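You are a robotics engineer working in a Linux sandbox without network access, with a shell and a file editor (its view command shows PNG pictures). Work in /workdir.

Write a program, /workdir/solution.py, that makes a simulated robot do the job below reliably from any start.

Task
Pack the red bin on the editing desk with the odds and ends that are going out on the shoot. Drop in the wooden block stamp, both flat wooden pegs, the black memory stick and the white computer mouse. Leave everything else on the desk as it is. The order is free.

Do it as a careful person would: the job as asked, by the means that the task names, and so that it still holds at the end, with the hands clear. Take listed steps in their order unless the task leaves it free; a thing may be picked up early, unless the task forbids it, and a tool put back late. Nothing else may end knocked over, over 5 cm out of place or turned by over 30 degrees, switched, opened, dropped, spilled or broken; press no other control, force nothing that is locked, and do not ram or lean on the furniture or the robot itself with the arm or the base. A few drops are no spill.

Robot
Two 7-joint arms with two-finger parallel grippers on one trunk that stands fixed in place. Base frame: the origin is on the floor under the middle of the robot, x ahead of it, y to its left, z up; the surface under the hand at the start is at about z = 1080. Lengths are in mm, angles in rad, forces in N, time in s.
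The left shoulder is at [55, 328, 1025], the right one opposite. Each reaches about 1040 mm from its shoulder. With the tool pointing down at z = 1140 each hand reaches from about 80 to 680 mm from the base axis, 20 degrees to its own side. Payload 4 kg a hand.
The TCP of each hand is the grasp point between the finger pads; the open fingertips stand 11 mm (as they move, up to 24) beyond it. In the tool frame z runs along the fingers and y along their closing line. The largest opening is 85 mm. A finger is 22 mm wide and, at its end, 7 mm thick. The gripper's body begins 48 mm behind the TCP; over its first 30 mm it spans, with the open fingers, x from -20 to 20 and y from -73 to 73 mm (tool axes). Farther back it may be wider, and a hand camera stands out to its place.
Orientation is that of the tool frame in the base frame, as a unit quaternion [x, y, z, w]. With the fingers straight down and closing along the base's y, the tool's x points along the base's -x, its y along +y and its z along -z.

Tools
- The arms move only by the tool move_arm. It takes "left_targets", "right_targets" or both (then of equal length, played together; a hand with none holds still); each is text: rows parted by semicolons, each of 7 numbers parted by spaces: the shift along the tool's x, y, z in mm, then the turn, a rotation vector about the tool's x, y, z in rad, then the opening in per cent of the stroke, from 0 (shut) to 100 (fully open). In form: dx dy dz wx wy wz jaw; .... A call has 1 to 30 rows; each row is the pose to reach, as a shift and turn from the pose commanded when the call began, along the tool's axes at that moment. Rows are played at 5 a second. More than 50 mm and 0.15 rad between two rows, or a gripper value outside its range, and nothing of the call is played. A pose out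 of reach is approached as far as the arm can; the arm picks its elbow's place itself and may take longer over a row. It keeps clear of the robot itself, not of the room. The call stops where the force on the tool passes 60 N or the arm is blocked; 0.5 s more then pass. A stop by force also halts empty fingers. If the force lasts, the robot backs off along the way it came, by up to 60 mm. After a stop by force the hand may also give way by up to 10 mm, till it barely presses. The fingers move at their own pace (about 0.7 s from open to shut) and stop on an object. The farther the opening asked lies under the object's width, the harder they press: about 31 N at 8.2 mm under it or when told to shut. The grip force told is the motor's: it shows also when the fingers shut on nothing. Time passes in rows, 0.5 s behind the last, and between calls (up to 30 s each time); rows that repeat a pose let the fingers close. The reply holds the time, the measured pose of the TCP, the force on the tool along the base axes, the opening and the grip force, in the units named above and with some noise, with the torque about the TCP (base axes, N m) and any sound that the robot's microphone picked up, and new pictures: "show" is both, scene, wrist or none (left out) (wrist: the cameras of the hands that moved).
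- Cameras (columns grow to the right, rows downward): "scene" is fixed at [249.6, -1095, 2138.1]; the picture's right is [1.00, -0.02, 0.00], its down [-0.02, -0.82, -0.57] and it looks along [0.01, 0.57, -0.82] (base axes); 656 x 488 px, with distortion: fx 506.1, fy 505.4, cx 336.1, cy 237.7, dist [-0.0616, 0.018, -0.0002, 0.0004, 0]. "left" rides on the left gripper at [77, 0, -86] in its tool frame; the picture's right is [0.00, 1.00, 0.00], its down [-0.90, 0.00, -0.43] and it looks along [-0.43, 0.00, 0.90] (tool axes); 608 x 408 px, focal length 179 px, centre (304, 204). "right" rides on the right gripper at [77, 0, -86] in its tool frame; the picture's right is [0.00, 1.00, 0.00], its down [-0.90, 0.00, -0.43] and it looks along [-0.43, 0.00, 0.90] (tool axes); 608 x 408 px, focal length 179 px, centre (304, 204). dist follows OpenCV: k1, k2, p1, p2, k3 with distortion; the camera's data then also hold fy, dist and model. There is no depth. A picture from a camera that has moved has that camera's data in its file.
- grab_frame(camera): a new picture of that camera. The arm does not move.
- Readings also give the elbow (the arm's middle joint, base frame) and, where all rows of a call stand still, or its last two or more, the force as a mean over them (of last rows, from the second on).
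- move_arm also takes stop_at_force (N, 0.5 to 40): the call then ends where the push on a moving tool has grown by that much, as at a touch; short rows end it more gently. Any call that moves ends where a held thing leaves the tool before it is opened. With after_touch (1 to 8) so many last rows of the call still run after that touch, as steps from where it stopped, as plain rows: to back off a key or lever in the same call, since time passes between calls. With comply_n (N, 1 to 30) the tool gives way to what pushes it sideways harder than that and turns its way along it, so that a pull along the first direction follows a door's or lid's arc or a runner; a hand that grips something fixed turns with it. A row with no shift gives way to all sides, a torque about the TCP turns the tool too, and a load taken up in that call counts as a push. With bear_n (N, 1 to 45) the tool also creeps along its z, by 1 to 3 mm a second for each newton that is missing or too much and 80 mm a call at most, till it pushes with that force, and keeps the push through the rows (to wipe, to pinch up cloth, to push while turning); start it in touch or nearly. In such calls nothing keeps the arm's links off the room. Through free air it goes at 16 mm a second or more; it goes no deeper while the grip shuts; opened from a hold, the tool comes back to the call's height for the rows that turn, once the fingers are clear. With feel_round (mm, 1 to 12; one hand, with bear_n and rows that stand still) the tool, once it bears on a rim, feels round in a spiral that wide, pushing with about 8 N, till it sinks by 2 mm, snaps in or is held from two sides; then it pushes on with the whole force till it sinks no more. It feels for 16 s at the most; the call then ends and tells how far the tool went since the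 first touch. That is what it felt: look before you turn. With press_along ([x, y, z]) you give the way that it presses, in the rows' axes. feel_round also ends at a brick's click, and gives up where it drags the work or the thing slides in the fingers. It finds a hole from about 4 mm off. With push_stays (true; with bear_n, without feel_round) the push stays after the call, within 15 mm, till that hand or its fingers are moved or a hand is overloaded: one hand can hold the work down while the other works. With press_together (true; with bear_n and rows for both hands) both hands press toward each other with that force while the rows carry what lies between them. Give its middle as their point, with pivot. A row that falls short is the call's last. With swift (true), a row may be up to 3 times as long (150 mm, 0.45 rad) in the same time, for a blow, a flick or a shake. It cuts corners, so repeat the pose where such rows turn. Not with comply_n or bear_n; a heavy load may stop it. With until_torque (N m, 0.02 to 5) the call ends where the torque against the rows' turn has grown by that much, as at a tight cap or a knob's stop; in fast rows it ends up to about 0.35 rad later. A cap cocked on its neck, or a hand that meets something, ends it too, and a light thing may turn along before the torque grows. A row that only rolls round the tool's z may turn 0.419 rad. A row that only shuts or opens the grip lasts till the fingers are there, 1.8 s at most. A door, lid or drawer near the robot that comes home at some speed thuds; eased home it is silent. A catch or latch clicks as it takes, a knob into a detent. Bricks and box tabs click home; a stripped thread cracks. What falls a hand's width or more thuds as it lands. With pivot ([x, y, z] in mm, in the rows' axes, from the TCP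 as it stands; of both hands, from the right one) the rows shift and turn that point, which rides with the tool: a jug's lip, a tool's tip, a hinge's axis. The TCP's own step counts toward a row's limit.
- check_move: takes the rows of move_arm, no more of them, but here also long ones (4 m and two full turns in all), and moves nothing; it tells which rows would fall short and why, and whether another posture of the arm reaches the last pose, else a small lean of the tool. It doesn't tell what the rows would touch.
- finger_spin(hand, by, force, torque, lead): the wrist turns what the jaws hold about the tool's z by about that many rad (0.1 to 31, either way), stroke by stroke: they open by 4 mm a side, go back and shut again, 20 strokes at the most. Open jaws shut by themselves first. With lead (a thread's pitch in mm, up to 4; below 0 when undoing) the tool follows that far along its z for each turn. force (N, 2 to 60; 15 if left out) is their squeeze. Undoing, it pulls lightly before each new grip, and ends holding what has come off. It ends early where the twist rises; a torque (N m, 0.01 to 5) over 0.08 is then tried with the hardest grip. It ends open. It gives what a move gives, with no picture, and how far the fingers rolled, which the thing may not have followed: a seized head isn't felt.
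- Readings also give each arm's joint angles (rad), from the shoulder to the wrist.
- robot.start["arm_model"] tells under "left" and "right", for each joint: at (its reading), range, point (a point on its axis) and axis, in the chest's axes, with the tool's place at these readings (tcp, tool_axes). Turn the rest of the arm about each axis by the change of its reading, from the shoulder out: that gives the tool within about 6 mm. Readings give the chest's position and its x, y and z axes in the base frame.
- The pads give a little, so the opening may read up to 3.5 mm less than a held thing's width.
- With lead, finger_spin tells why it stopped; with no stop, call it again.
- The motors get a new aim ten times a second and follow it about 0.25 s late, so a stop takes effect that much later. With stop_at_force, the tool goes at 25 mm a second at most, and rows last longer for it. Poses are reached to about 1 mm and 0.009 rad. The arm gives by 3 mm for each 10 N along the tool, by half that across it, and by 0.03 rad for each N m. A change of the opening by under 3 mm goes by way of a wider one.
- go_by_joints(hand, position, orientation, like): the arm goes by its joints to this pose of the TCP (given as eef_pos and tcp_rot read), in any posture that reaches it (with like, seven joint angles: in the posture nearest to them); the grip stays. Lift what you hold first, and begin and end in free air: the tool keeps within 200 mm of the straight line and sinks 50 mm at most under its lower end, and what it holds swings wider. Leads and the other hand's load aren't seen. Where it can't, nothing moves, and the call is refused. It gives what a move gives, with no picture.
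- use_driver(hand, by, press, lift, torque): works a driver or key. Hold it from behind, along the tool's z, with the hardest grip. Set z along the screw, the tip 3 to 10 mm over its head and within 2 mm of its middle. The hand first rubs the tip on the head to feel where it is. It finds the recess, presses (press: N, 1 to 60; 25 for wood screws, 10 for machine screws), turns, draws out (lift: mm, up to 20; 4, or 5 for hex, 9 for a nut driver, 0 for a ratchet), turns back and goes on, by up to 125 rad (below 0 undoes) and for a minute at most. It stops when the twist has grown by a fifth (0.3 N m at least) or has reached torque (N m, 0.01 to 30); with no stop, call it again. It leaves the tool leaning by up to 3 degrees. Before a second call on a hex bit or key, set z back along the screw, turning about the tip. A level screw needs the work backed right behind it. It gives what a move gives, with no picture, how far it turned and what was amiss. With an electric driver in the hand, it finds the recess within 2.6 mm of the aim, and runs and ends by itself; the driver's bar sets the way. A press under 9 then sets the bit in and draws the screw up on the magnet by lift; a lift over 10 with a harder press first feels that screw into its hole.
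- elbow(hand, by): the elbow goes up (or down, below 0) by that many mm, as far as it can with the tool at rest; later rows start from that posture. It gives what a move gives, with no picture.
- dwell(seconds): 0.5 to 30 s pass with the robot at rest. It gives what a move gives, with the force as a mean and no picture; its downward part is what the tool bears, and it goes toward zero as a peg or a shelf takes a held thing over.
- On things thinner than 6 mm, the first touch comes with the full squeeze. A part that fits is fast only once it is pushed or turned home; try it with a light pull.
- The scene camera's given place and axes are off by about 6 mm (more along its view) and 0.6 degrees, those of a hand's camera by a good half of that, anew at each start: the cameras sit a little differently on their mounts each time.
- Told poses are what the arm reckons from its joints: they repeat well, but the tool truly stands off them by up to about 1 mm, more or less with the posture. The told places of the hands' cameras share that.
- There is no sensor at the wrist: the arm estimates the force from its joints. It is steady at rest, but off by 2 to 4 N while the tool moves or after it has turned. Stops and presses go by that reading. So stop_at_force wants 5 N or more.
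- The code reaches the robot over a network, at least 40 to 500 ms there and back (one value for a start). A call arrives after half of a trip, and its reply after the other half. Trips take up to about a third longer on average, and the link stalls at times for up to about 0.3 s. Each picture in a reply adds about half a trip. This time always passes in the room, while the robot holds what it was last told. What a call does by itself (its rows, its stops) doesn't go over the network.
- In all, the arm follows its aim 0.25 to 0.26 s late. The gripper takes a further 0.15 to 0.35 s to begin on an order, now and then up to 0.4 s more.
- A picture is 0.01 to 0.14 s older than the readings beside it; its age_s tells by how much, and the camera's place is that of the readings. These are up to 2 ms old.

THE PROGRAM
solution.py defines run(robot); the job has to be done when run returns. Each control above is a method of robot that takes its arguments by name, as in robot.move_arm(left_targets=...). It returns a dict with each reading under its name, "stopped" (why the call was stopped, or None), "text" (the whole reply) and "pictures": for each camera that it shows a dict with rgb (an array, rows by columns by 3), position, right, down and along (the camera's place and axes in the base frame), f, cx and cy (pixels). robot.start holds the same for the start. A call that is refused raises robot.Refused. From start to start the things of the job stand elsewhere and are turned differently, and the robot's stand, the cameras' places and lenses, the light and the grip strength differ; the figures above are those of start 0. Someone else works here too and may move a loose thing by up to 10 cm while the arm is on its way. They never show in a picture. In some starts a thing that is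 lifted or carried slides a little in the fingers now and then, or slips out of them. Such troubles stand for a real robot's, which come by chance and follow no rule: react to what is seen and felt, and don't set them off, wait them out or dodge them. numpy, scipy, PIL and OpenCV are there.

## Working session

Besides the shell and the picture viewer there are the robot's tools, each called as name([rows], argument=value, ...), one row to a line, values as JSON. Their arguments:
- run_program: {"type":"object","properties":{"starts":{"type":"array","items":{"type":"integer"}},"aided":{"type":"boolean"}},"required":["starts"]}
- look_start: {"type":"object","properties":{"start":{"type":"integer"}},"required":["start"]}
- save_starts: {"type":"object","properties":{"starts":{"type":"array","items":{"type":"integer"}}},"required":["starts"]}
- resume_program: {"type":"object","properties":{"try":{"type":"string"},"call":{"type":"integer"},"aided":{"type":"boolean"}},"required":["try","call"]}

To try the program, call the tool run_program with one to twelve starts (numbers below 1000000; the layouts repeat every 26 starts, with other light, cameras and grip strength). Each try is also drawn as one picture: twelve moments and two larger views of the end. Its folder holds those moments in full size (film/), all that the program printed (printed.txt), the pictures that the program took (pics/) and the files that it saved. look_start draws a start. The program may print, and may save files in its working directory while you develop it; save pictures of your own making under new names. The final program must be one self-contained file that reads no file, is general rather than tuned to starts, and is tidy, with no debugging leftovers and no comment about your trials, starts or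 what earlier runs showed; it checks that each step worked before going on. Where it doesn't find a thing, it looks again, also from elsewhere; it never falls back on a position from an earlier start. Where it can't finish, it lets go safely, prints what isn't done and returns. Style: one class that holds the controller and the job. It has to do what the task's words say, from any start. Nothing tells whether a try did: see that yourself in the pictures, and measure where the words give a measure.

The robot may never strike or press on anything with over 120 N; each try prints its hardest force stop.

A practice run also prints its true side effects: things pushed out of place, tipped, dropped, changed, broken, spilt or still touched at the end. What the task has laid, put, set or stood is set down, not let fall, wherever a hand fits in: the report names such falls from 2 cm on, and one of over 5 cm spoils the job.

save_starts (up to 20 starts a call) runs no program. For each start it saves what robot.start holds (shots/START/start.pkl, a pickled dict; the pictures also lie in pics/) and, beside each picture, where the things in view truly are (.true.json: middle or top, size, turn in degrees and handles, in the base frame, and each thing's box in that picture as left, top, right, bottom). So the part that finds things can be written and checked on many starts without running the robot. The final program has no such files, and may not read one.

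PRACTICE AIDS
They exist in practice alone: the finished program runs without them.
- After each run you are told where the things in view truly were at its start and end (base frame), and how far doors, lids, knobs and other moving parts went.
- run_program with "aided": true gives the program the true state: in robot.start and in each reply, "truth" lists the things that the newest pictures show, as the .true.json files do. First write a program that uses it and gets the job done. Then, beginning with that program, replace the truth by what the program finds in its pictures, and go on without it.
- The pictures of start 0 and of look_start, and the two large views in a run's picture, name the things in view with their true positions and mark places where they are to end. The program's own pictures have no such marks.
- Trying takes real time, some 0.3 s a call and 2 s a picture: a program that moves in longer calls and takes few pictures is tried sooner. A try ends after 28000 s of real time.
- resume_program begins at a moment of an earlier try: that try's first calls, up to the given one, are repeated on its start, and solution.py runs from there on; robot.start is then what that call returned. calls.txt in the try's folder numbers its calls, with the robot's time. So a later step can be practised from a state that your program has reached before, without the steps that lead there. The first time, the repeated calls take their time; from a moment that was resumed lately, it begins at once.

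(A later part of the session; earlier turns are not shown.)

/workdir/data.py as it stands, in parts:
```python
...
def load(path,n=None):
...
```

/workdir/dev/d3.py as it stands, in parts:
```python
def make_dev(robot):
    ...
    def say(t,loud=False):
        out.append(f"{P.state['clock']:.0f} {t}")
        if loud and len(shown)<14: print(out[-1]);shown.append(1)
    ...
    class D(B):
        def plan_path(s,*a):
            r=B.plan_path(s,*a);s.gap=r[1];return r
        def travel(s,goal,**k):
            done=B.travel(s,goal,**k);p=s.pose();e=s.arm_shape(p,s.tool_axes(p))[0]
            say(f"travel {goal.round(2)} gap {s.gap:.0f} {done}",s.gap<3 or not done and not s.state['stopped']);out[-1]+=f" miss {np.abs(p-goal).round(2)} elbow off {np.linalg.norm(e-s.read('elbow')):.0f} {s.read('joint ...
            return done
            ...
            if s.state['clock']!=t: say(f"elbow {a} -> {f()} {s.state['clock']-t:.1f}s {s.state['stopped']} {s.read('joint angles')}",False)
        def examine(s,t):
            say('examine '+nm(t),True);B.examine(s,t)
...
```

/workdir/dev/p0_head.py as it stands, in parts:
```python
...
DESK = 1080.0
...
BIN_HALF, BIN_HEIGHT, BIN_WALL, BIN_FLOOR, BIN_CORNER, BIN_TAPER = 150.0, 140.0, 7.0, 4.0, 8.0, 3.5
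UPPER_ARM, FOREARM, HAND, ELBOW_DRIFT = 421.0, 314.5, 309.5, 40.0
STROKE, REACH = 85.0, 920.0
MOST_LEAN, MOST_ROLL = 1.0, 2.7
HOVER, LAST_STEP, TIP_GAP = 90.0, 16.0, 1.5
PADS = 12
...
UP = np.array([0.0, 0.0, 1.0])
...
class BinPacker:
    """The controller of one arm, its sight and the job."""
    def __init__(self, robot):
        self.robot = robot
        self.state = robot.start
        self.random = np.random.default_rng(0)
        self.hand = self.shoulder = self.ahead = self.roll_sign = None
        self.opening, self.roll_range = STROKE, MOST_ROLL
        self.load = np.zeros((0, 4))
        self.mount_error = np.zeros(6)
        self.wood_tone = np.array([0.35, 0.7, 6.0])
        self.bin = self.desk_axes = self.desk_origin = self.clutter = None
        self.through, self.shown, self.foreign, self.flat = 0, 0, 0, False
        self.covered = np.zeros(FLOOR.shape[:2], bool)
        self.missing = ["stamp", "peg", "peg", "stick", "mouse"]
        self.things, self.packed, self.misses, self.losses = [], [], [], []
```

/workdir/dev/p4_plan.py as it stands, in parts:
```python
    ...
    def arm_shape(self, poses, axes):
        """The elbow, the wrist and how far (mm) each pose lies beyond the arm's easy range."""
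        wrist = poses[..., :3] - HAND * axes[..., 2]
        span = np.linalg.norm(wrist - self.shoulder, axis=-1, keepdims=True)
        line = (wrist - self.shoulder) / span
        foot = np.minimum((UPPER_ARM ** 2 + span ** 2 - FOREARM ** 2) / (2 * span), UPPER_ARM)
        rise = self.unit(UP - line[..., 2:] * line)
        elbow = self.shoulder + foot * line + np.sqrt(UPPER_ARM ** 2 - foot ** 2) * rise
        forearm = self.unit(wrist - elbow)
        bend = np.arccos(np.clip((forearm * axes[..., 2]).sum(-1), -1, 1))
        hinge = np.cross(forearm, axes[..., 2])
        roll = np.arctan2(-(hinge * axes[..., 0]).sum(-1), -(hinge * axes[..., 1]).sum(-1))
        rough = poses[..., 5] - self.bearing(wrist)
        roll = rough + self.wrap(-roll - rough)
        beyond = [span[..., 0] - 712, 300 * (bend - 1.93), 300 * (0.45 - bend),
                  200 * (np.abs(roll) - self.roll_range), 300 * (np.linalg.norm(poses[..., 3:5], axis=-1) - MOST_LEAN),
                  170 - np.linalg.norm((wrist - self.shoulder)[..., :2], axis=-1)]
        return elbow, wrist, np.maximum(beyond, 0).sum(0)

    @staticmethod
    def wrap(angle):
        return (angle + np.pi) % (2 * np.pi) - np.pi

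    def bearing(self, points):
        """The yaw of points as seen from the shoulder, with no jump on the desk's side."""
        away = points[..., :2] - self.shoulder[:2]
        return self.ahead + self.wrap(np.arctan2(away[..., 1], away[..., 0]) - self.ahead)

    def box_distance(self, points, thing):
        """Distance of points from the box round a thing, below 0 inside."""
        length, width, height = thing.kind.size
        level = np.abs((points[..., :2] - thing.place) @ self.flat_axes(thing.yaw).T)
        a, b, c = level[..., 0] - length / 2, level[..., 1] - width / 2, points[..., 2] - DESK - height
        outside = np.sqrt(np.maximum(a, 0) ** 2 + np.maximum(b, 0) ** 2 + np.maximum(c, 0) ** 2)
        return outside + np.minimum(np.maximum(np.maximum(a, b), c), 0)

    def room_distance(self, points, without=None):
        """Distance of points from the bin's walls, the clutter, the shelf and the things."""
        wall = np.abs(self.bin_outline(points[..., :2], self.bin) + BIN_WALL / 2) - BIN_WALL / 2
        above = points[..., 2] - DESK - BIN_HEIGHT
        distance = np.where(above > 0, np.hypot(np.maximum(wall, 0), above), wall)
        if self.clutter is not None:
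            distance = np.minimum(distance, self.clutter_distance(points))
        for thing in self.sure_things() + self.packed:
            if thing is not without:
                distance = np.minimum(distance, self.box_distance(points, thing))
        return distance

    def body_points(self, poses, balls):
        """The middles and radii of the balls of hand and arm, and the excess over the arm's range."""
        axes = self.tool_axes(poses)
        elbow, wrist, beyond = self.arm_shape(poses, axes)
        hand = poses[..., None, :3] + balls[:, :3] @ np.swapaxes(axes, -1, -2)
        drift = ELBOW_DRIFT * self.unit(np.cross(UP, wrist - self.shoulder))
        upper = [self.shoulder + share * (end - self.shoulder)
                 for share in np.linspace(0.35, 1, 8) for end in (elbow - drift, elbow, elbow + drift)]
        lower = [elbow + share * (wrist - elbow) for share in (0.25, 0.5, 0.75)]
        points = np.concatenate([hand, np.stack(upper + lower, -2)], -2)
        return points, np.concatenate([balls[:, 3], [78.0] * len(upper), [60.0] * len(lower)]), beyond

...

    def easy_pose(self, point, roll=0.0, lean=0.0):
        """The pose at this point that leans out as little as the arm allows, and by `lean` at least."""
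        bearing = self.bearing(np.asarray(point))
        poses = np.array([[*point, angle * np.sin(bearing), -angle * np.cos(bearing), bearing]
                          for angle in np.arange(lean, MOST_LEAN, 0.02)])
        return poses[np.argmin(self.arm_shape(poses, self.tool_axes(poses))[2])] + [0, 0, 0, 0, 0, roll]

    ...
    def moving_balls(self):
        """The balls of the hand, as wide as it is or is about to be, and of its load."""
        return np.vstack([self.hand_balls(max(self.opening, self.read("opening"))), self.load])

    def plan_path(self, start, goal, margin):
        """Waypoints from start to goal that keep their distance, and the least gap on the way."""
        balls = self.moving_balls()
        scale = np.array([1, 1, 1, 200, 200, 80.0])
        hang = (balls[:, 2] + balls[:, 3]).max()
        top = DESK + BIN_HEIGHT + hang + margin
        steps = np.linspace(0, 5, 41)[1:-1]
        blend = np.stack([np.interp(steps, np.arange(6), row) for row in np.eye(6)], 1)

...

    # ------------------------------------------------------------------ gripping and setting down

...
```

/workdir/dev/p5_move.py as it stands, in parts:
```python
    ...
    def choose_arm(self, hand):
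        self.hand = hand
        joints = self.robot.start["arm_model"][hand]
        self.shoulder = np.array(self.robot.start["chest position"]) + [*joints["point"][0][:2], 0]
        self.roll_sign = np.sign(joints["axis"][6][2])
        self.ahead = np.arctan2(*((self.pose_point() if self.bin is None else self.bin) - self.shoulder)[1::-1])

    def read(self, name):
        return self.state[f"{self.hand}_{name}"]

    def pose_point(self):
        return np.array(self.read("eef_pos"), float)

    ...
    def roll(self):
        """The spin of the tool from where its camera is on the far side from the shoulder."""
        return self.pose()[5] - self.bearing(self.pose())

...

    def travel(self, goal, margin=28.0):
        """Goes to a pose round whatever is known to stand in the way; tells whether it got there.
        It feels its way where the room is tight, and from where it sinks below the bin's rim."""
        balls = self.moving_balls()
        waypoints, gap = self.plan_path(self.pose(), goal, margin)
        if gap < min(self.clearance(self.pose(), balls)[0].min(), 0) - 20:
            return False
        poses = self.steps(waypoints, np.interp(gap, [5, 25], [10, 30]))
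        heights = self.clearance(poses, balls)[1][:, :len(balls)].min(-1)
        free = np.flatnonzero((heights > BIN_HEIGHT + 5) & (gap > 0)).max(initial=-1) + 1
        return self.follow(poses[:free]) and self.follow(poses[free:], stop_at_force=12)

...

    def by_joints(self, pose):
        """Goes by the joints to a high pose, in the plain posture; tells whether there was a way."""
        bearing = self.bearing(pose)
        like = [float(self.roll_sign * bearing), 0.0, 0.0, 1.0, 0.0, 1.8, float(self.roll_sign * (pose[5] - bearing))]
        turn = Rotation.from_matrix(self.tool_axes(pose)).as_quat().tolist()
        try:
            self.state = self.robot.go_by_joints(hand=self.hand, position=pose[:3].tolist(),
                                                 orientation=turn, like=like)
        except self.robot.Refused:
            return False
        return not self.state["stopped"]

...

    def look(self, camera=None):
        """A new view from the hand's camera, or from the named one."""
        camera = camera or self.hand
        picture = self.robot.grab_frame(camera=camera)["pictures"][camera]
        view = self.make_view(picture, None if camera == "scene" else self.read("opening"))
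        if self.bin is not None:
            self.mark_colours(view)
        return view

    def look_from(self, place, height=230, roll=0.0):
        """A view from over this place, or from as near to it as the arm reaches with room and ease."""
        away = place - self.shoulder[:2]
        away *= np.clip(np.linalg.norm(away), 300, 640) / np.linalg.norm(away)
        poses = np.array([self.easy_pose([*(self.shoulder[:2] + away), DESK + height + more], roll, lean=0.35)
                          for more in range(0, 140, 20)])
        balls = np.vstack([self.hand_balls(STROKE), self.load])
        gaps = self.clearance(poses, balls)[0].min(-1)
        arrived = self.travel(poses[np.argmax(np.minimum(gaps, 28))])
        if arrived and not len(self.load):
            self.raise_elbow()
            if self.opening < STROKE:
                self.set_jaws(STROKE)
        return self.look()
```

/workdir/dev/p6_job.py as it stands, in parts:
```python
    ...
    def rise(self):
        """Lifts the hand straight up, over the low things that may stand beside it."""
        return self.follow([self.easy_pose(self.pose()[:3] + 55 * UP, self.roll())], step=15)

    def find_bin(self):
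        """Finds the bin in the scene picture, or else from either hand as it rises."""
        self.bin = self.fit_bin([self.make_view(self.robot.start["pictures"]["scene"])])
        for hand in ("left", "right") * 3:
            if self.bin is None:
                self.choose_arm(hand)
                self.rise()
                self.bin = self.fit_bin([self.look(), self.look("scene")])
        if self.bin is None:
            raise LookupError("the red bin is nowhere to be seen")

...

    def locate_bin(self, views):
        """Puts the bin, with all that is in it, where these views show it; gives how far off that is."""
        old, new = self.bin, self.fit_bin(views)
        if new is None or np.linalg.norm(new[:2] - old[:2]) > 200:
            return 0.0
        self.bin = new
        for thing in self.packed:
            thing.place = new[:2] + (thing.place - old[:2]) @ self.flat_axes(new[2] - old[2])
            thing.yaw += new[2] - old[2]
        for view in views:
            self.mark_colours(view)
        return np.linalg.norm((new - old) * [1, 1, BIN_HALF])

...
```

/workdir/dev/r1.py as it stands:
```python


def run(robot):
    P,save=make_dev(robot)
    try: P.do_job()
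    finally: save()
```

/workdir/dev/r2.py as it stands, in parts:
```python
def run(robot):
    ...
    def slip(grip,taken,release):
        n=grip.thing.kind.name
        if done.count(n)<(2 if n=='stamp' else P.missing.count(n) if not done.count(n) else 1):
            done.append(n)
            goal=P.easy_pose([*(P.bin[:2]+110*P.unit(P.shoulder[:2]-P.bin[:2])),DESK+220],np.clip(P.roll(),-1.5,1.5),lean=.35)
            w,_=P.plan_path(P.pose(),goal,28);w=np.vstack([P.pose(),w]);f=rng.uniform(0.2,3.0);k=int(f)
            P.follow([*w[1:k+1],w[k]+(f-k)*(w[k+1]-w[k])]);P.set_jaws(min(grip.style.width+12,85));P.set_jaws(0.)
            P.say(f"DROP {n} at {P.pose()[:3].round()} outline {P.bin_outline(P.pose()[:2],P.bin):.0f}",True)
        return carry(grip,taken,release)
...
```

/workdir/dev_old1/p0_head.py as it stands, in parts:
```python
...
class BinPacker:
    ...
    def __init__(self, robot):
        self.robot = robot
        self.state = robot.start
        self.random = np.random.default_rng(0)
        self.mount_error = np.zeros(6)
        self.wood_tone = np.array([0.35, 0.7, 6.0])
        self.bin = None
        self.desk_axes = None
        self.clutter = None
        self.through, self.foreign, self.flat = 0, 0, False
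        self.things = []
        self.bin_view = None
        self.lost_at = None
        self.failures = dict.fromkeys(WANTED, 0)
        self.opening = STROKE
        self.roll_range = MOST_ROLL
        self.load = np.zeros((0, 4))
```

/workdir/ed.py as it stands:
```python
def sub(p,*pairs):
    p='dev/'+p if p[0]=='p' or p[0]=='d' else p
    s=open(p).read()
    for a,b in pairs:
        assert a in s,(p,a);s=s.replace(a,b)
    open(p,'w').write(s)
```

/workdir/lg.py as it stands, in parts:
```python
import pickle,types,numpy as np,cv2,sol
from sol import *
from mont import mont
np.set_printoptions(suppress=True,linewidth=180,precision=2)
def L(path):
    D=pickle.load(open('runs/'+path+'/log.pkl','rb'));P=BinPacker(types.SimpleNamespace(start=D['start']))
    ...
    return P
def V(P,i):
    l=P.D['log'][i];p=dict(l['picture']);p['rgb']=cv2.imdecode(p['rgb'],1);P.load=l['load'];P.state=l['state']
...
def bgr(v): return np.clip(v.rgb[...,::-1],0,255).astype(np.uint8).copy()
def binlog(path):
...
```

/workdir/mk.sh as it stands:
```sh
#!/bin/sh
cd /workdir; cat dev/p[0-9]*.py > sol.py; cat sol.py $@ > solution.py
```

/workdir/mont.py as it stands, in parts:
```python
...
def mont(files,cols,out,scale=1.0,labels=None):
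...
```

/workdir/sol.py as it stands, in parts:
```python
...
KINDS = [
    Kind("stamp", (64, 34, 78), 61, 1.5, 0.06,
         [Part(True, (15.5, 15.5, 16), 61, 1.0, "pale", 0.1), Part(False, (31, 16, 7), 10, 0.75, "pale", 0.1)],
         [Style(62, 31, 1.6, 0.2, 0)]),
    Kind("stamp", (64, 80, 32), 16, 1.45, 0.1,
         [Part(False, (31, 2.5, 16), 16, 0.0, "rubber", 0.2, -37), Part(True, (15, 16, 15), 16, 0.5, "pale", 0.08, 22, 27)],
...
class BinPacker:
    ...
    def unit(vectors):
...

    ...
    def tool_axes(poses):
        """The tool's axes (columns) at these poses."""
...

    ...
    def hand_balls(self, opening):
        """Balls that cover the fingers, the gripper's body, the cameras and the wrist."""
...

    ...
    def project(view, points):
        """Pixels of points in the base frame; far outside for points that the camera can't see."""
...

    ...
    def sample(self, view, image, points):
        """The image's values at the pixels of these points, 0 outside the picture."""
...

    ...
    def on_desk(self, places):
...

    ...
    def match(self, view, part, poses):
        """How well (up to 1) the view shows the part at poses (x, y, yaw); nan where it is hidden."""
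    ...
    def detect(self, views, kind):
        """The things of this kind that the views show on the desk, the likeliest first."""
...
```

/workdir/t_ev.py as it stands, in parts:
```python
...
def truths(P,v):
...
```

View /workdir/runs/016_start65/film.png

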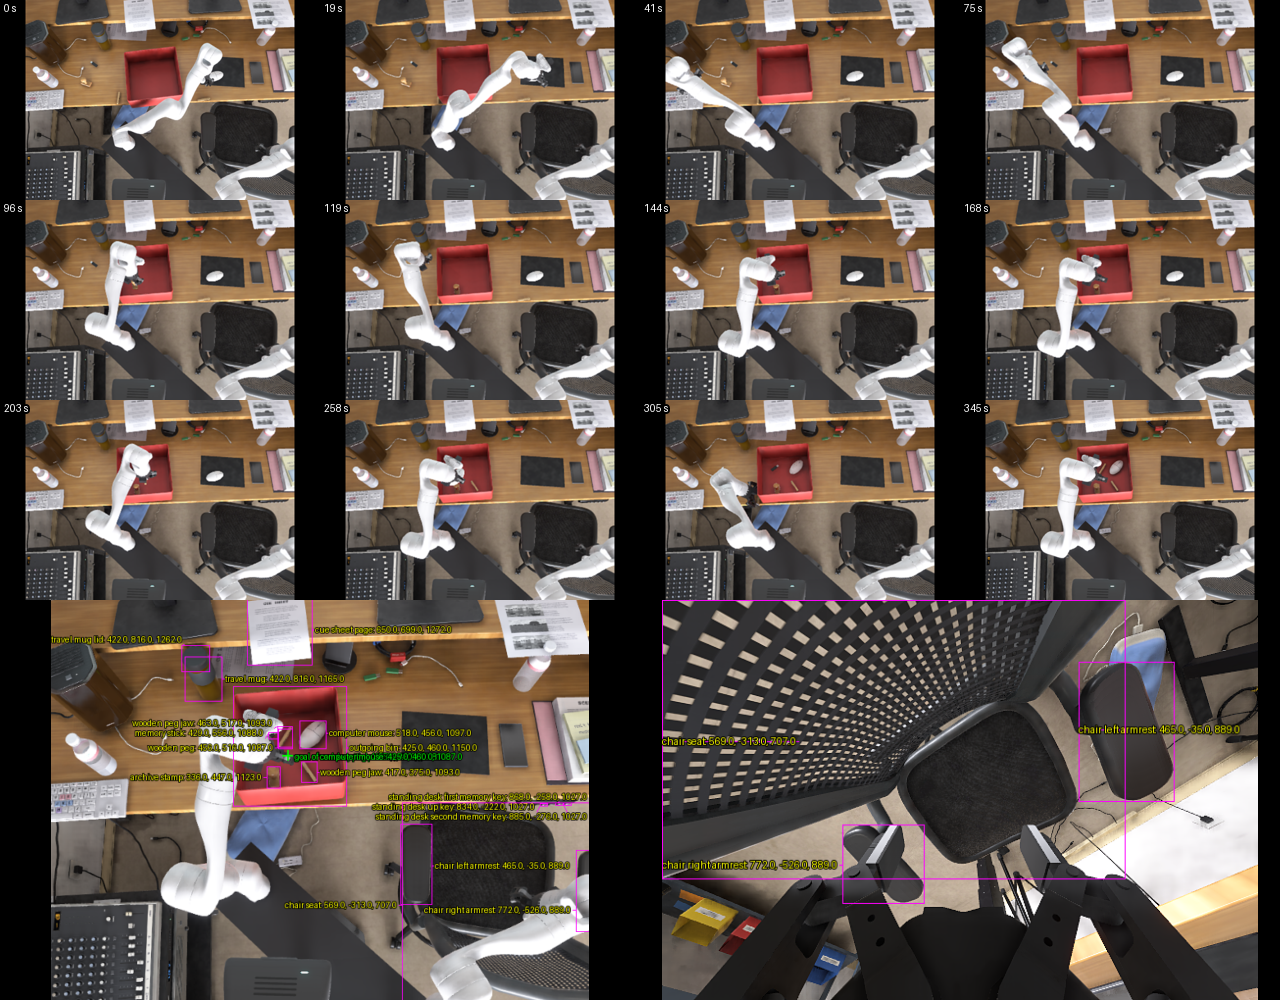

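```bash
cd /workdir && export OMP_NUM_THREADS=1 && cp -r dev dev_old2 && python - <<'EOF'
from ed import sub
s=open('dev/p4_plan.py').read()
a=s.index("    def body_points(");b=s.index("    def easy_pose(")
s=s[:a]+'''    def gaps(self, limbs, balls, without=None):
        """The gaps of the hand's balls and the arm to the room and to the desk top.
        limbs: the TCP, the tool's axes, the elbow and the wrist."""
        point, axes, elbow, wrist = limbs
        hand = point[..., None, :] + balls[:, :3] @ np.swapaxes(axes, -1, -2)
        drift = ELBOW_DRIFT * self.unit(np.cross(UP, wrist - self.shoulder))
        upper = [self.shoulder + share * (end - self.shoulder)
                 for share in np.linspace(0.35, 1, 8) for end in (elbow - drift, elbow, elbow + drift)]
        lower = [elbow + share * (wrist - elbow) for share in (0.25, 0.5, 0.75)]
        points = np.concatenate([hand, np.stack(upper + lower, -2)], -2)
        radii = np.concatenate([balls[:, 3], [78.0] * len(upper), [60.0] * len(lower)])
        return self.room_distance(points, without) - radii, points[..., 2] - DESK - radii

    def clearance(self, poses, balls, without=None):
        """The gaps at these poses, and the excess over the arm's range."""
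        axes = self.tool_axes(poses)
        elbow, wrist, beyond = self.arm_shape(poses, axes)
        return *self.gaps((poses[..., :3], axes, elbow, wrist), balls, without), beyond

    def limbs_at(self, angles):
        """The TCP, the tool's axes, the elbow and the wrist at these joint angles."""
        model = self.robot.start["arm_model"][self.hand]
        turn, origin = np.array(self.robot.start["chest axes"]).T, np.array(self.robot.start["chest position"])
        joints = []
        for point, axis, change in zip(model["point"], model["axis"], np.moveaxis(angles - model["at"], -1, 0)):
            joints.append(origin + turn @ point)
            step = Rotation.from_rotvec(np.outer(change, axis)).as_matrix()
            turn = turn @ step.reshape(change.shape + (3, 3))
            origin = joints[-1] - turn @ point
        return origin + turn @ model["tcp"], turn @ np.transpose(model["tool_axes"]), joints[3], joints[5]

'''+s[b:]
a=s.index("    def plan_path(");b=s.index("    # ------------------------------------------------------------------ gripping")
s=s[:a]+'''    @staticmethod
    def bend_path(seeds, scale, trouble):
        """Bends paths of six knots between their ends till they are short and meet little trouble.
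        Gives the best one's knots, and close points along it."""
        scale, size = np.array(scale, float), len(scale)
        blend = np.stack([np.interp(np.linspace(0, 5, 41)[1:-1], np.arange(6), row) for row in np.eye(6)], 1)

        def knots_of(flat):
            return np.vstack([seeds[0][0], flat.reshape(4, size) / scale, seeds[0][-1]])

        def cost(flat):
            knots = knots_of(flat)
            troubles = trouble(blend @ knots + np.vstack([np.zeros(size), np.diag(0.5 / scale)])[:, None])
            legs = np.diff(knots * scale, axis=0)
            slope = blend.T[1:-1] @ ((troubles[1:] - troubles[0]).T / 0.5) - 0.02 * np.diff(legs, axis=0)
            return troubles[0].sum() + 0.01 * (legs ** 2).sum(), slope.ravel()

        plans = [optimize.minimize(cost, (seed[1:-1] * scale).ravel(), jac=True, method="L-BFGS-B",
                                   options=dict(maxfun=70, ftol=1e-4)) for seed in seeds]
        knots = knots_of(min(plans, key=lambda plan: plan.fun).x)
        return knots, blend @ knots

    def plan_path(self, start, goal, margin):
        """Waypoints from start to goal that keep their distance, and the least gap on the way."""
        balls = self.moving_balls()
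        top = DESK + BIN_HEIGHT + (balls[:, 2] + balls[:, 3]).max() + margin

        def trouble(poses):
            room, desk, beyond = self.clearance(poses, balls)
            cost = np.maximum(margin - room.min(-1), 0) ** 2 + np.maximum(margin - desk.min(-1), 0) ** 2
            cost += 8 * np.maximum(8 - room.min(-1), 0) ** 2 + 10 * beyond ** 2
            if len(self.load):
                cost += 0.2 * np.maximum(70 - self.on_desk(poses)[..., 1], 0) ** 2
            return cost

        def raised(pose):
            return self.easy_pose([*pose[:2], max(pose[2], top)], pose[5] - self.bearing(pose))

        seeds = [np.linspace(start, goal, 6), np.vstack([start, np.linspace(raised(start), raised(goal), 4), goal])]
        knots, poses = self.bend_path(seeds, [1, 1, 1, 200, 200, 80], trouble)
        return knots[1:], self.clearance(poses, balls)[0].min()

    def plan_unfolding(self, start, goal):
        """Knots of a path by the joints over a desk that isn't mapped yet: the hand rises steeply
        till it is above all that may stand there, stays near the shoulder and keeps wide of the bin."""
        balls = self.hand_balls(STROKE)
        limits = np.array(self.robot.start["arm_model"][self.hand]["range"])[:, 1] - 0.1
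        first = self.limbs_at(start)
        lowest = self.gaps(first, balls)[1][:len(balls)].min()
        farthest = max(np.linalg.norm((first[0] - self.shoulder)[:2]), 560)

        def trouble(angles):
            limbs = self.limbs_at(angles)
            room, desk = self.gaps(limbs, balls)
            aside = np.linalg.norm((limbs[0] - first[0])[..., :2], axis=-1)
            faults = [45 - room.min(-1), np.minimum(lowest + 2 * aside, 225) - desk[..., :len(balls)].min(-1),
                      np.linalg.norm((limbs[0] - self.shoulder)[..., :2], axis=-1) - farthest,
                      300 * (np.abs(angles) - limits).max(-1), 300 * (0.15 - angles[..., 3])]
            return (np.maximum(faults, 0) ** 2).sum(0)

        straight = np.linspace(start, goal, 6)
        upright = straight.copy()
        upright[1:-1, 1] = goal[1]
        return self.bend_path([straight, upright], [300, 300, 250, 250, 150, 150, 60], trouble)[0]

'''+s[b:]
s=s.replace("200 * (np.abs(roll) - self.roll_range), 300 * (np.linalg","200 * (np.abs(roll) - MOST_ROLL), 300 * (np.linalg")
open('dev/p4_plan.py','w').write(s)
s=open('dev/p5_move.py').read()
a=s.index("    def by_joints(");b=s.index("    def look(")
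s=s[:a]+'''    def by_joints(self, point, axes, like):
        """Goes by the joints to a pose, in the posture nearest to `like`; tells whether there was a way."""
        try:
            self.state = self.robot.go_by_joints(hand=self.hand, position=point.tolist(), like=like.tolist(),
                                                 orientation=Rotation.from_matrix(axes).as_quat().tolist())
        except self.robot.Refused:
            return False
        return not self.state["stopped"]

    def plain_posture(self, bearing, roll=0.0):
        """Joint angles that hold the hand high toward this bearing, with the elbow at its highest."""
        return np.array([self.roll_sign * bearing, 0.0, 0.0, 0.92, 0.0, 1.86, self.roll_sign * roll])

    def unfold(self):
        """Brings the arm from any posture into the plain one before the bin; tells whether that worked."""
        goal = self.plain_posture(self.ahead)
        knots = self.plan_unfolding(np.array(self.read("joint angles")), goal)
        for start, end in zip(knots, knots[1:]):
            for angles in np.linspace(start, end, 2 + int(np.abs(end - start)[:6].max() / 0.6))[1:]:
                if not self.by_joints(*self.limbs_at(angles)[:2], angles):
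                    return False
        return np.abs(self.read("joint angles") - goal).max() < 0.5

    def raise_elbow(self):
        """Brings an elbow that has drifted aside back to its highest place, where the plans take it to be."""
        pose = self.pose()
        axes = self.tool_axes(pose)
        if np.linalg.norm(self.arm_shape(pose, axes)[0] - self.read("elbow")) > 0.75 * ELBOW_DRIFT:
            self.by_joints(pose[:3], axes, self.plain_posture(self.bearing(pose), self.roll()))

'''+s[b:]
s=s.replace("def travel(self, goal, margin=28.0):","def travel(self, goal):").replace("self.plan_path(self.pose(), goal, margin)","self.plan_path(self.pose(), goal)").replace("np.minimum(gaps, 28)","np.minimum(gaps, MARGIN)")
open('dev/p5_move.py','w').write(s)
s=open('dev/p4_plan.py').read();s=s.replace("goal, margin):","goal):").replace("margin","MARGIN");open('dev/p4_plan.py','w').write(s)
s=open('dev/p6_job.py').read()
a=s.index("        self.rise()\n        outlook");b=s.index("    def locate_bin(")
s=s[:a]+'''        for _ in range(4):
            if self.unfold():
                return
            self.rise()
        raise LookupError("the arm finds no way up to the bin")

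'''+s[b:]
open('dev/p6_job.py','w').write(s)
sub('p0_head.py',("self.opening, self.roll_range = STROKE, MOST_ROLL","self.opening = STROKE"),("HOVER, LAST_STEP, TIP_GAP = 90.0, 16.0, 1.5","MARGIN, HOVER, LAST_STEP, TIP_GAP = 28.0, 90.0, 16.0, 1.5"))
sub('dev/r2.py'[4:] if 0 else 'dev/r2.py'.replace('dev/','d/../') if 0 else './dev/r2.py',("goal,28)","goal)"))
sub('d3.py',("        def examine(s,t):","""        def by_joints(s,p,a,like):
            r=B.by_joints(s,p,a,like)
            if s.clutter is None: say(f"joints {r} {like} off {np.abs(like-s.read('joint angles')).max():.2f} at {s.pose_point()}",not r or s.desk_axes is None and np.abs(like-s.read('joint angles')).max()>.15)
            return r
        def examine(s,t):"""))
EOF
./mk.sh dev/d3.py dev/r1.py; cat > t_unf.py <<'EOF'
from lg import *
import glob,sys,time,multiprocessing as mp
def one(f):
    st=pickle.load(open(f,'rb'));st=st.get('start',st);P=BinPacker(types.SimpleNamespace(start=st));P.find_bin();P.choose_arm('left' if P.bin[1]>0 else 'right')
    q=np.array(P.read('joint angles'));l=P.limbs_at(q);err=np.linalg.norm(l[0]-P.pose_point()),np.abs(l[1]-P.tool_axes(P.pose())).max()
    t0=time.time();k=P.plan_unfolding(q,P.plain_posture(P.ahead));t0=time.time()-t0
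    Q=np.concatenate([np.linspace(a,b,12) for a,b in zip(k,k[1:])]);B=P.hand_balls(85);l=P.limbs_at(Q);room,desk=P.gaps(l,B);h=desk[:,:len(B)].min(1);aside=np.linalg.norm((l[0]-l[0][0])[:,:2],axis=1)
    return f"{f.split('/')[1][-7:]:>7} {P.hand[0]} {q.round(1)} at {l[0][0,:2].round()} gap0 {room[0].min():.0f} min {room.min():.0f} aside@90/200 {aside[h<90].max():.0f}/{aside[h<200].max():.0f} low {h.min()-h[0]:.0f} far {np.linalg.norm((l[0]-P.shoulder)[:,:2],axis=1).max():.0f} top {l[0][:,2].max():.0f} {t0:.1f}s"+(f' ERR{err}' if err[0]>3 or err[1]>.02 else ''),tuple(q.round(0))+tuple((l[0][0,:2]/60).round())
if __name__=='__main__':
    F=sorted(glob.glob('shots/*/start.pkl'))+['runs/016_start65/log.pkl','runs/011_start39/log.pkl'];seen=set()
    for s,k in mp.Pool(2).map(one,F,1):
        if k not in seen: print(s)
        seen.add(k)
EOF
python t_unf.py
```

```text
      0 r [-0.2  0.4 -0.6  1.2  0.2  1.6  2.7] at [ 485. -227.] gap0 60 min 45 aside@90/200 24/78 low 0 far 462 top 1349 0.3s
     10 r [-1.1  0.1  0.1  1.5 -0.   1.6 -1.9] at [ 168. -663.] gap0 39 min 39 aside@90/200 21/55 low 0 far 372 top 1346 0.2s
     11 l [-1.   0.1  0.3  1.5 -0.   1.6 -1.9] at [171. 662.] gap0 97 min 97 aside@90/200 21/73 low 0 far 382 top 1347 0.1s
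     12 r [ 2.  -0.6  1.1  1.6  0.6  1.8  2.3] at [ 374. -335.] gap0 13 min 13 aside@90/200 24/77 low 0 far 360 top 1346 0.5s
     13 l [ 0.3  0.7  0.3  0.6  2.9 -1.9 -0.2] at [617. 193.] gap0 -13 min -13 aside@90/200 25/73 low 0 far 576 top 1958 0.3s
     15 r [ 0.6  0.4  1.   1.3 -0.3  1.7 -2.8] at [ 499. -336.] gap0 10 min 10 aside@90/200 14/49 low 0 far 469 top 1484 0.6s
     16 l [ 1.9 -0.4  1.3  1.6  0.3  1.6  2.5] at [363. 258.] gap0 20 min 20 aside@90/200 19/76 low 0 far 360 top 1347 0.5s
     19 r [ 0.1  0.3  0.7  1.2 -0.2  1.6 -2.6] at [ 472. -486.] gap0 59 min 53 aside@90/200 9/53 low 0 far 441 top 1346 0.0s
      2 l [ 0.2 -0.  -0.   1.6  0.   1.6  2.9] at [363. 258.] gap0 18 min 18 aside@90/200 26/74 low 0 far 360 top 1354 0.6s
     21 r [-0.9  0.4  0.6  1.1 -0.2  1.7 -1.7] at [ 212. -780.] gap0 -3 min -3 aside@90/200 14/64 low 0 far 500 top 1513 0.4s
     22 r [ 0.   0.3 -0.3  1.2  0.1  1.6  2.8] at [ 485. -226.] gap0 33 min 33 aside@90/200 24/48 low 0 far 481 top 1347 0.4s
     24 l [ 2.3 -0.6  1.6  1.3  0.6  1.8  2.6] at [499. 335.] gap0 4 min 4 aside@90/200 15/72 low 0 far 439 top 1352 0.3s
     25 l [ 0.1  0.3  0.8  1.2 -0.2  1.6 -2.6] at [472. 485.] gap0 18 min 18 aside@90/200 16/74 low 0 far 441 top 1347 0.3s
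      4 l [-1.3  0.1  0.2  1.5 -0.   1.6 -1.6] at [ 73. 674.] gap0 164 min 106 aside@90/200 21/74 low 0 far 378 top 1347 0.2s
      8 l [-1.8  0.1 -0.6  1.5  0.1  1.6 -1.9] at [164. 656.] gap0 159 min 111 aside@90/200 21/66 low 0 far 375 top 1348 0.2s
start65 l [ 0.6  0.8  1.3  0.6 -0.9  2.  -3.1] at [616. 193.] gap0 4 min 4 aside@90/200 23/71 low 0 far 575 top 1387 0.5s
```

```bash
cd /workdir && export OMP_NUM_THREADS=1 && python - <<'EOF'
from ed import sub
sub('p4_plan.py',("np.linalg.norm((limbs[0] - self.shoulder)[..., :2], axis=-1) - farthest,\n","np.linalg.norm((limbs[0] - self.shoulder)[..., :2], axis=-1) - farthest,\n                      0.3 * (limbs[0][..., 2] - DESK - 650),\n"))
EOF
./mk.sh dev/d3.py dev/r1.py; python t_unf.py | grep "13 l"
```

```text
     13 l [ 0.3  0.7  0.3  0.6  2.9 -1.9 -0.2] at [617. 193.] gap0 -13 min -13 aside@90/200 23/67 low 0 far 576 top 1734 0.3s
```

run_program(starts=[65,13,76], aided=true)

```text
start 65: the program ran to its end; ended at 387 s after 146 calls; force stops 0; side effects: none; picture: runs/017_start65/film.png
truly, at the start (base frame, mm): archive stamp middle [160.0, 711.0, 1119.0], turned -68.0 degrees; outgoing bin middle [437.0, 406.0, 1150.0], turned 138.0 degrees; wooden peg middle [222.0, 495.0, 1083.0], turned 38.0 degrees; wooden peg middle [547.0, 106.0, 1083.0], turned -39.0 degrees; memory stick middle [280.0, 774.0, 1084.0], turned 94.0 degrees; computer mouse middle [708.0, 147.0, 1096.0], turned -30.0 degrees; wooden peg jaw middle [542.0, 110.0, 1090.0], turned to -0.0 degrees (shut 0.0, open 10.0); mouse mat middle [772.0, 133.0, 1081.0], turned -53.0 degrees; desk top middle [734.0, 455.0, 1057.0], slid to -0.0 (shut -140.0, open 60.0); memory stick middle [804.0, 452.0,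 1084.0], turned -35.0 degrees; memory stick middle [870.0, 411.0, 1084.0], turned -55.0 degrees; charging lead small plug middle [972.0, 214.0, 1083.0], turned -111.0 degrees; chair left armrest middle [465.0, -35.0, 889.0], turned to -0.0 degrees (shut -18.0, open 18.0); standing desk up key middle [834.0, -222.0, 1027.0], slid to -0.0 (shut 0.0, open 2.0); mobile phone middle [904.0, -34.0, 1084.0], turned -49.0 degrees; charging lead wide plug middle [913.0, 407.0, 1084.0], turned 168.0 degrees
truly, at the end (base frame, mm): archive stamp middle [394.0, 342.0, 1123.0], turned -117.0 degrees; outgoing bin middle [437.0, 406.0, 1150.0], turned 138.0 degrees; wooden peg middle [541.0, 402.0, 1087.0], turned 5.0 degrees; wooden peg middle [465.0, 325.0, 1087.0], turned 11.0 degrees; memory stick middle [351.0, 397.0, 1088.0], turned 4.0 degrees; computer mouse middle [420.0, 493.0, 1097.0], turned 72.0 degrees; wooden peg jaw middle [458.0, 323.0, 1093.0], turned to -0.0 degrees (shut 0.0, open 10.0); wooden peg jaw middle [535.0, 402.0, 1093.0], turned to -0.0 degrees (shut 0.0, open 10.0); standing desk up key middle [834.0, -222.0, 1027.0], slid to -0.0 (shut 0.0, open 2.0); chair left armrest middle [465.0, -35.0, 889.0], turned to -0.0 degrees (shut -18.0, open 18.0); standing desk first memory key middle [868.0, -258.0, 1027.0], slid to -0.0 (shut 0.0, open 2.0); standing desk second memory key middle [885.0, -276.0, 1027.0], slid to -0.0 (shut 0.0, open 2.0); chair right armrest middle [772.0, -526.0, 889.0], turned to -0.0 degrees (shut -18.0, open 18.0); cue sheet page middle [650.0, 699.0, 1272.0], its own corners [[516.0, 677.0, 1254.0], [642.0, 563.0, 1257.0], [785.0, 722.0, 1275.0], [658.0, 835.0, 1275.0]], 100% lying open; chair seat middle [569.0, -313.0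, 707.0], turned to 0.0 degrees (shut 0.0, open 360.0); travel mug lid middle [422.0, 816.0, 1262.0], turned -45.0 degrees
truly, parts that move: wooden peg jaw turns from 0 (shut) to 10 (open) degrees: -0 at the start, -0 to -0 on the way, -0 at the end; desk top slides from -140 (shut) to 60 (open) mm: -0 at the start, -0.3 to -0 on the way, -0.3 at the end; chair left armrest turns from -18 (shut) to 18 (open) degrees: -0 at the start, -0 to -0 on the way, -0 at the end; standing desk up key slides from 0 (shut) to 2 (open) mm: -0 at the start, -0 to -0 on the way, -0 at the end; standing desk first memory key slides from 0 (shut) to 2 (open) mm: -0 at the start, -0 to -0 on the way, -0 at the end; standing desk second memory key slides from 0 (shut) to 2 (open) mm: -0 at the start, -0 to -0 on the way, -0 at the end; chair right armrest turns from -18 (shut) to 18 (open) degrees: -0 at the start, -0 to -0 on the way, -0 at the end; chair seat turns from 0 (shut) to 360 (open) degrees: 0 at the start, 0 to 0 on the way, 0 at the end
11 joints True [ 0.1   0.05  0.28  0.89 -0.09  1.77 -0.55] off 0.18 at [ 466.1  367.  1353.4]
14 joints True [-0.18  0.    0.    0.92  0.    1.86 -0.  ] off 0.44 at [ 414.3  391.2 1346.7]
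282 aim peg2@[547. 105.]/143 0.70 False gap 14
334 examine stamp0@[160. 711.]/119 0.52
All five things are in the bin.
pics 34

start 13: the program ran to its end; ended at 408 s after 161 calls; force stops 0; side effects: none; picture: runs/017_start13/film.png
truly, at the start (base frame, mm): archive stamp middle [160.0, 711.0, 1119.0], turned -68.0 degrees; outgoing bin middle [437.0, 406.0, 1150.0], turned 138.0 degrees; wooden peg middle [222.0, 495.0, 1083.0], turned 38.0 degrees; wooden peg middle [547.0, 106.0, 1083.0], turned -39.0 degrees; memory stick middle [280.0, 774.0, 1084.0], turned 94.0 degrees; computer mouse middle [708.0, 147.0, 1096.0], turned -30.0 degrees; wooden peg jaw middle [542.0, 110.0, 1090.0], turned to -0.0 degrees (shut 0.0, open 10.0); mouse mat middle [772.0, 133.0, 1081.0], turned -53.0 degrees; desk top middle [734.0, 455.0, 1057.0], slid to -0.0 (shut -140.0, open 60.0); memory stick middle [804.0, 452.0, 1084.0], turned -35.0 degrees; memory stick middle [870.0, 411.0, 1084.0], turned -55.0 degrees; charging lead small plug middle [972.0, 214.0, 1083.0], turned -111.0 degrees; chair left armrest middle [465.0, -35.0, 889.0], turned to -0.0 degrees (shut -18.0, open 18.0); mobile phone middle [904.0, -34.0, 1084.0], turned -49.0 degrees; charging lead wide plug middle [913.0, 407.0, 1084.0], turned 168.0 degrees; charging lead middle [980.0, 327.0, 1082.0]
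truly, at the end (base frame, mm): archive stamp middle [347.0, 392.0, 1123.0], turned -134.0 degrees; outgoing bin middle [437.0, 406.0, 1150.0], turned 138.0 degrees; wooden peg middle [459.0, 309.0, 1087.0], turned 15.0 degrees; wooden peg middle [431.0, 353.0, 1087.0], turned -20.0 degrees; memory stick middle [425.0, 488.0, 1088.0], turned -12.0 degrees; computer mouse middle [530.0, 402.0, 1097.0], turned 6.0 degrees; wooden peg jaw middle [425.0, 355.0, 1093.0], turned to -0.0 degrees (shut 0.0, open 10.0); wooden peg jaw middle [452.0, 307.0, 1093.0], turned to -0.0 degrees (shut 0.0, open 10.0); chair left armrest middle [465.0, -35.0, 889.0], turned to -0.0 degrees (shut -18.0, open 18.0); chair right armrest middle [772.0, -526.0, 889.0], turned to -0.0 degrees (shut -18.0, open 18.0); cue sheet page middle [650.0, 699.0, 1272.0], its own corners [[516.0, 677.0, 1254.0], [642.0, 563.0, 1257.0], [785.0, 722.0, 1275.0], [658.0, 835.0, 1275.0]], 100% lying open; chair seat middle [569.0, -313.0, 707.0], turned to 0.0 degrees (shut 0.0, open 360.0); travel mug lid middle [422.0, 816.0, 1262.0], turned -45.0 degrees
truly, parts that move: wooden peg jaw turns from 0 (shut) to 10 (open) degrees: -0 at the start, -0 to -0 on the way, -0 at the end; desk top slides from -140 (shut) to 60 (open) mm: -0 at the start, -0.3 to -0 on the way, -0.3 at the end; chair left armrest turns from -18 (shut) to 18 (open) degrees: -0 at the start, -0 to -0 on the way, -0 at the end; chair right armrest turns from -18 (shut) to 18 (open) degrees: -0 at the start, -0 to -0 on the way, -0 at the end; chair seat turns from 0 (shut) to 360 (open) degrees: 0 at the start, 0 to 0 on the way, 0 at the end; edit monitor power key slides from 0 (shut) to 2 (open) mm: -0 at the start, -0 to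 -0 on the way, -0 at the end; wooden peg jaw turns from 0 (shut) to 10 (open) degrees: -0 at the start, -0 to -0 on the way, -0 at the end; wooden peg jaw turns from 0 (shut) to 10 (open) degrees: -0 at the start, -0 to -0 on the way, -0 at the end
13 joints True [ 0.09  0.01  0.15  1.11  1.32  0.28 -0.05] off 0.22 at [ 622.2  442.7 1691.7]
15 joints True [ 0.01  0.    0.11  1.06  0.98  0.67 -0.04] off 0.27 at [ 582.2  541.8 1625.7]
16 joints True [-0.08 -0.01  0.07  1.    0.64  1.05 -0.03] off 0.33 at [ 539.8  561.  1517.2]
18 joints True [-0.14 -0.    0.03  0.96  0.32  1.46 -0.01] off 0.38 at [ 489.3  502.5 1407. ]
20 joints True [-0.2   0.    0.    0.92  0.    1.86 -0.  ] off 0.43 at [ 411.7  401.4 1346.5]
56 search desk
151 close stick3@[281. 766.]/94 0.93 False 0.0
321 examine peg2@[234. 442.]/128 0.57
329 examine peg2@[276. 530.]/132 0.53
333 examine peg2@[178. 503.]/117 0.52
339 search desk
All five things are in the bin.
pics 33

start 76: the program ran to its end; ended at 413 s after 140 calls; force stops 0; side effects: none; picture: runs/017_start76/film.png
truly, at the start (base frame, mm): archive stamp middle [360.0, 689.0, 1119.0], turned -56.0 degrees; outgoing bin middle [448.0, 397.0, 1150.0], turned 42.0 degrees; memory stick middle [152.0, 664.0, 1084.0], turned -69.0 degrees; computer mouse middle [708.0, 147.0, 1096.0], turned -30.0 degrees; wooden peg jaw middle [674.0, 323.0, 1090.0], turned to -0.0 degrees (shut 0.0, open 10.0); desk top middle [734.0, 455.0, 1057.0], slid to -0.0 (shut -140.0, open 60.0); memory stick middle [804.0, 452.0, 1084.0], turned -35.0 degrees; mouse mat middle [772.0, 133.0, 1081.0], turned -53.0 degrees; memory stick middle [870.0, 411.0, 1084.0], turned -55.0 degrees; phone stand middle [788.0, 578.0, 1140.0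], turned -65.0 degrees; chair left armrest middle [465.0, -35.0, 889.0], turned to -0.0 degrees (shut -18.0, open 18.0); chair right armrest middle [772.0, -526.0, 889.0], turned to -0.0 degrees (shut -18.0, open 18.0); cue sheet page middle [650.0, 699.0, 1272.0], its own corners [[516.0, 677.0, 1255.0], [642.0, 563.0, 1258.0], [785.0, 722.0, 1275.0], [658.0, 835.0, 1275.0]], 100% lying open; chair seat middle [569.0, -313.0, 707.0], turned to 0.0 degrees (shut 0.0, open 360.0)
truly, at the end (base frame, mm): archive stamp middle [445.0, 488.0, 1123.0], turned -67.0 degrees; outgoing bin middle [448.0, 397.0, 1150.0], turned 41.0 degrees; wooden peg middle [436.0, 311.0, 1087.0], turned 8.0 degrees; memory stick middle [347.0, 398.0, 1088.0], turned -173.0 degrees; computer mouse middle [542.0, 387.0, 1097.0], turned -1.0 degrees; wooden peg jaw middle [427.0, 366.0, 1093.0], turned to -0.0 degrees (shut 0.0, open 10.0); wooden peg jaw middle [429.0, 310.0, 1093.0], turned to -0.0 degrees (shut 0.0, open 10.0); chair left armrest middle [465.0, -35.0, 889.0], turned to -0.0 degrees (shut -18.0, open 18.0); chair right armrest middle [772.0, -526.0, 889.0], turned to -0.0 degrees (shut -18.0, open 18.0); chair seat middle [569.0, -313.0, 707.0], turned to 0.0 degrees (shut 0.0, open 360.0); cue sheet page middle [650.0, 699.0, 1272.0], its own corners [[516.0, 677.0, 1254.0], [642.0, 563.0, 1257.0], [785.0, 722.0, 1275.0], [658.0, 835.0, 1275.0]], 100% lying open; travel mug lid middle [422.0, 816.0, 1262.0], turned -45.0 degrees
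truly, parts that move: wooden peg jaw turns from 0 (shut) to 10 (open) degrees: -0 at the start, -0 to -0 on the way, -0 at the end; desk top slides from -140 (shut) to 60 (open) mm: -0 at the start, -0.4 to -0 on the way, -0.4 at the end; chair left armrest turns from -18 (shut) to 18 (open) degrees: -0 at the start, -0 to -0 on the way, -0 at the end; chair right armrest turns from -18 (shut) to 18 (open) degrees: -0 at the start, -0 to -0 on the way, -0 at the end; chair seat turns from 0 (shut) to 360 (open) degrees: 0 at the start, 0 to 0 on the way, 0 at the end; wooden peg jaw turns from 0 (shut) to 10 (open) degrees: -0 at the start, -0 to -0 on the way, -0 at the end; wooden peg jaw turns from 0 (shut) to 10 (open) degrees: -0 at the start, -0 to -0 on the way, -0 at the end; keyboard page up key slides from 0 (shut) to 2 (open) mm: -0 at the start, -0 to -0 on the way, -0 at the end
10 joints True [1.28 0.   0.97 1.08 0.4  1.81 1.71] off 0.16 at [ 430.6  327.7 1315.4]
12 joints True [0.82 0.   0.65 1.05 0.26 1.83 1.06] off 0.52 at [ 423.7  343.6 1312.1]
16 joints True [0.32 0.   0.33 0.99 0.13 1.84 0.52] off 0.50 at [ 418.9  369.8 1326. ]
20 joints True [-0.18  0.    0.    0.92  0.    1.86 -0.  ] off 0.46 at [ 414.   395.1 1346.5]
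331 close peg2@[667. 321.]/6 0.97 False 0.0
351 aim peg2@[667. 321.]/6 0.97 False gap 7
All five things are in the bin.
pics 28
```

```bash
cd /workdir && export OMP_NUM_THREADS=1 && for r in 017_start13 017_start65; do grep -v "travel\|joints\|elbow\|touch\|setting\|covered\| bin \|close\|grip" runs/$r/trace.txt | sed 's/ *|.*//; s/\. */ /g; s/0 \([0-9][0-9]\)/.\1/g' | tr '\n' ' ' | sed 's/pic \([0-9]*\) pic/pic/g; s/pic \([0-9]*\) pic/pic/g; s/pic \([0-9]*\) pic/pic/g' | sed 's/pic/\npic/g' | cut -c1-190; echo; done; cat > t_x.py <<'EOF'
from t_ev import *
ims=[];lab=[]
for path,n0,at in(('017_start13',2,(547,106)),('017_start65',2,(547,106)),('017_start65',0,(160,711))):
    P=L(path);P.bin=P.D['log'][10]['bin'];out=[]
    for i in[0,*range(2,len(P.D['log']))]:
        if len(P.D['log'][i]['load']): continue
        v=V(P,i)
        for n,c,y,t in truths(P,v):
            if n==n0 and np.linalg.norm(c[:2]-at)<10 and P.sample(v,v.clear,c[None])[0]>.5:
                px=P.project(v,c);scale=200;r=75*v.focal[0]/((c-v.eye)@v.axes[2]);M=np.array([[scale/2/r,0,scale/2-px[0]*scale/2/r],[0,scale/2/r,scale/2-px[1]*scale/2/r]])
                F=[f for f in P.detect([v],KINDS[n]) if np.linalg.norm(f.place-c[:2])<25]
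                m=[np.nanmax(P.match(v,pt,np.array([*c[:2],y])+np.mgrid[-3:4,-3:4,0:1].reshape(3,-1).T)) for pt in KINDS[n].parts]
                out.append((np.linalg.norm(c-v.eye),cv2.warpAffine(bgr(v),M,(scale,scale),flags=cv2.INTER_CUBIC),f"{i} {F[0].score if F else 0:.2f} "+' '.join(f"{x:.2f}" for x in m)))
    out.sort(key=lambda o:o[0])
    for o in (out*6)[:6]: ims.append(o[1]);lab.append(o[2])
mont(ims,6,'v/a.png',1,lab)
EOF
python t_x.py 2>/dev/null
```

```text
pic 7 
pic 9 56 seen mouse5@[708 146 ]/150 .98 stick3@[28.767 ]/95 .95 stamp0@[159 710 ]/114 .84 peg2@[22.494 ]/37 .78 peg2@[24.438 ]/126 .56 56 search desk 
pic 10 69 seen peg2@[221 494 ]/37 .96 stick3@[28.767 ]/96 .91 peg2@[22.454 ]/138 .68 peg2@[125 731 ]/142 .66 peg2@[178 503 ]/117 .57 
pic 12 88 seen stick3@[279 767 ]/93 .94 stamp0@[159 709 ]/105 .89 88 aim stamp0@[159 710 ]/114 .84 True gap 63 
pic 15 141 seen stick3@[281 766 ]/94 .93 141 aim stick3@[279 767 ]/93 .94 True gap 25 
pic 16 171 seen mouse5@[707 146 ]/149 .97 171 aim mouse5@[708 146 ]/150 .98 True gap 20 
pic 19 229 seen peg2@[221 493 ]/38 .92 stick3@[236 700 ]/93 .89 peg2@[234 442 ]/128 .57 229 aim peg2@[221 494 ]/37 .96 True gap 11 
pic 22 280 seen stick3@[236 700 ]/93 .93 280 aim stick3@[236 700 ]/93 .89 True gap 25 
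pic 24 321 examine peg2@[234 442 ]/128 .57 
pic 25 329 seen peg2@[276 530 ]/132 .53 329 examine peg2@[276 530 ]/132 .53 
pic 26 333 seen 333 examine peg2@[178 503 ]/117 .52 
pic 27 339 seen 339 search desk 
pic 28 350 seen 
pic 29 354 seen peg2@[546 104 ]/144 .81 
pic 30 364 seen peg2@[547 106 ]/138 .82 364 aim peg2@[546 104 ]/144 .81 True gap 20 
pic 32 


pic 7 
pic 9 52 seen mouse5@[707 147 ]/151 .91 stick3@[281 766 ]/95 .89 peg2@[222 495 ]/39 .80 stamp0@[16.711 ]/119 .77 peg2@[547 105 ]/143 .70 peg2@[24.439 ]/123 .54 52 search desk 
pic 11 82 seen stick3@[28.768 ]/93 .78 82 aim stick3@[281 766 ]/95 .89 True gap 25 
pic 14 136 seen peg2@[219 493 ]/37 .94 peg2@[233 444 ]/127 .54 136 aim peg2@[222 495 ]/39 .80 True gap 22 
pic 17 191 seen mouse5@[708 147 ]/150 .96 191 aim mouse5@[707 147 ]/151 .91 True gap 19 
pic 20 247 seen peg2@[547 108 ]/137 .64 
pic 21 257 seen peg2@[546 105 ]/142 .82 
pic 22 262 seen peg2@[548 105 ]/147 .73 
pic 23 267 seen peg2@[546 104 ]/144 .67 
pic 24 272 seen peg2@[547 106 ]/138 .79 
pic 25 277 seen peg2@[545 104 ]/148 .63 
pic 26 282 seen peg2@[548 105 ]/142 .65 282 aim peg2@[547 105 ]/143 .70 False gap 14 
pic 27 291 seen peg2@[547 108 ]/138 .68 291 aim peg2@[548 105 ]/142 .65 True gap 25 
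pic 29 334 examine stamp0@[16.711 ]/119 .52 
pic 30 343 seen stamp0@[159 710 ]/113 1 14 
pic 31 347 seen stamp0@[157 707 ]/120 .71 347 aim stamp0@[159 710 ]/113 1 14 True gap 64 
pic 33 
```

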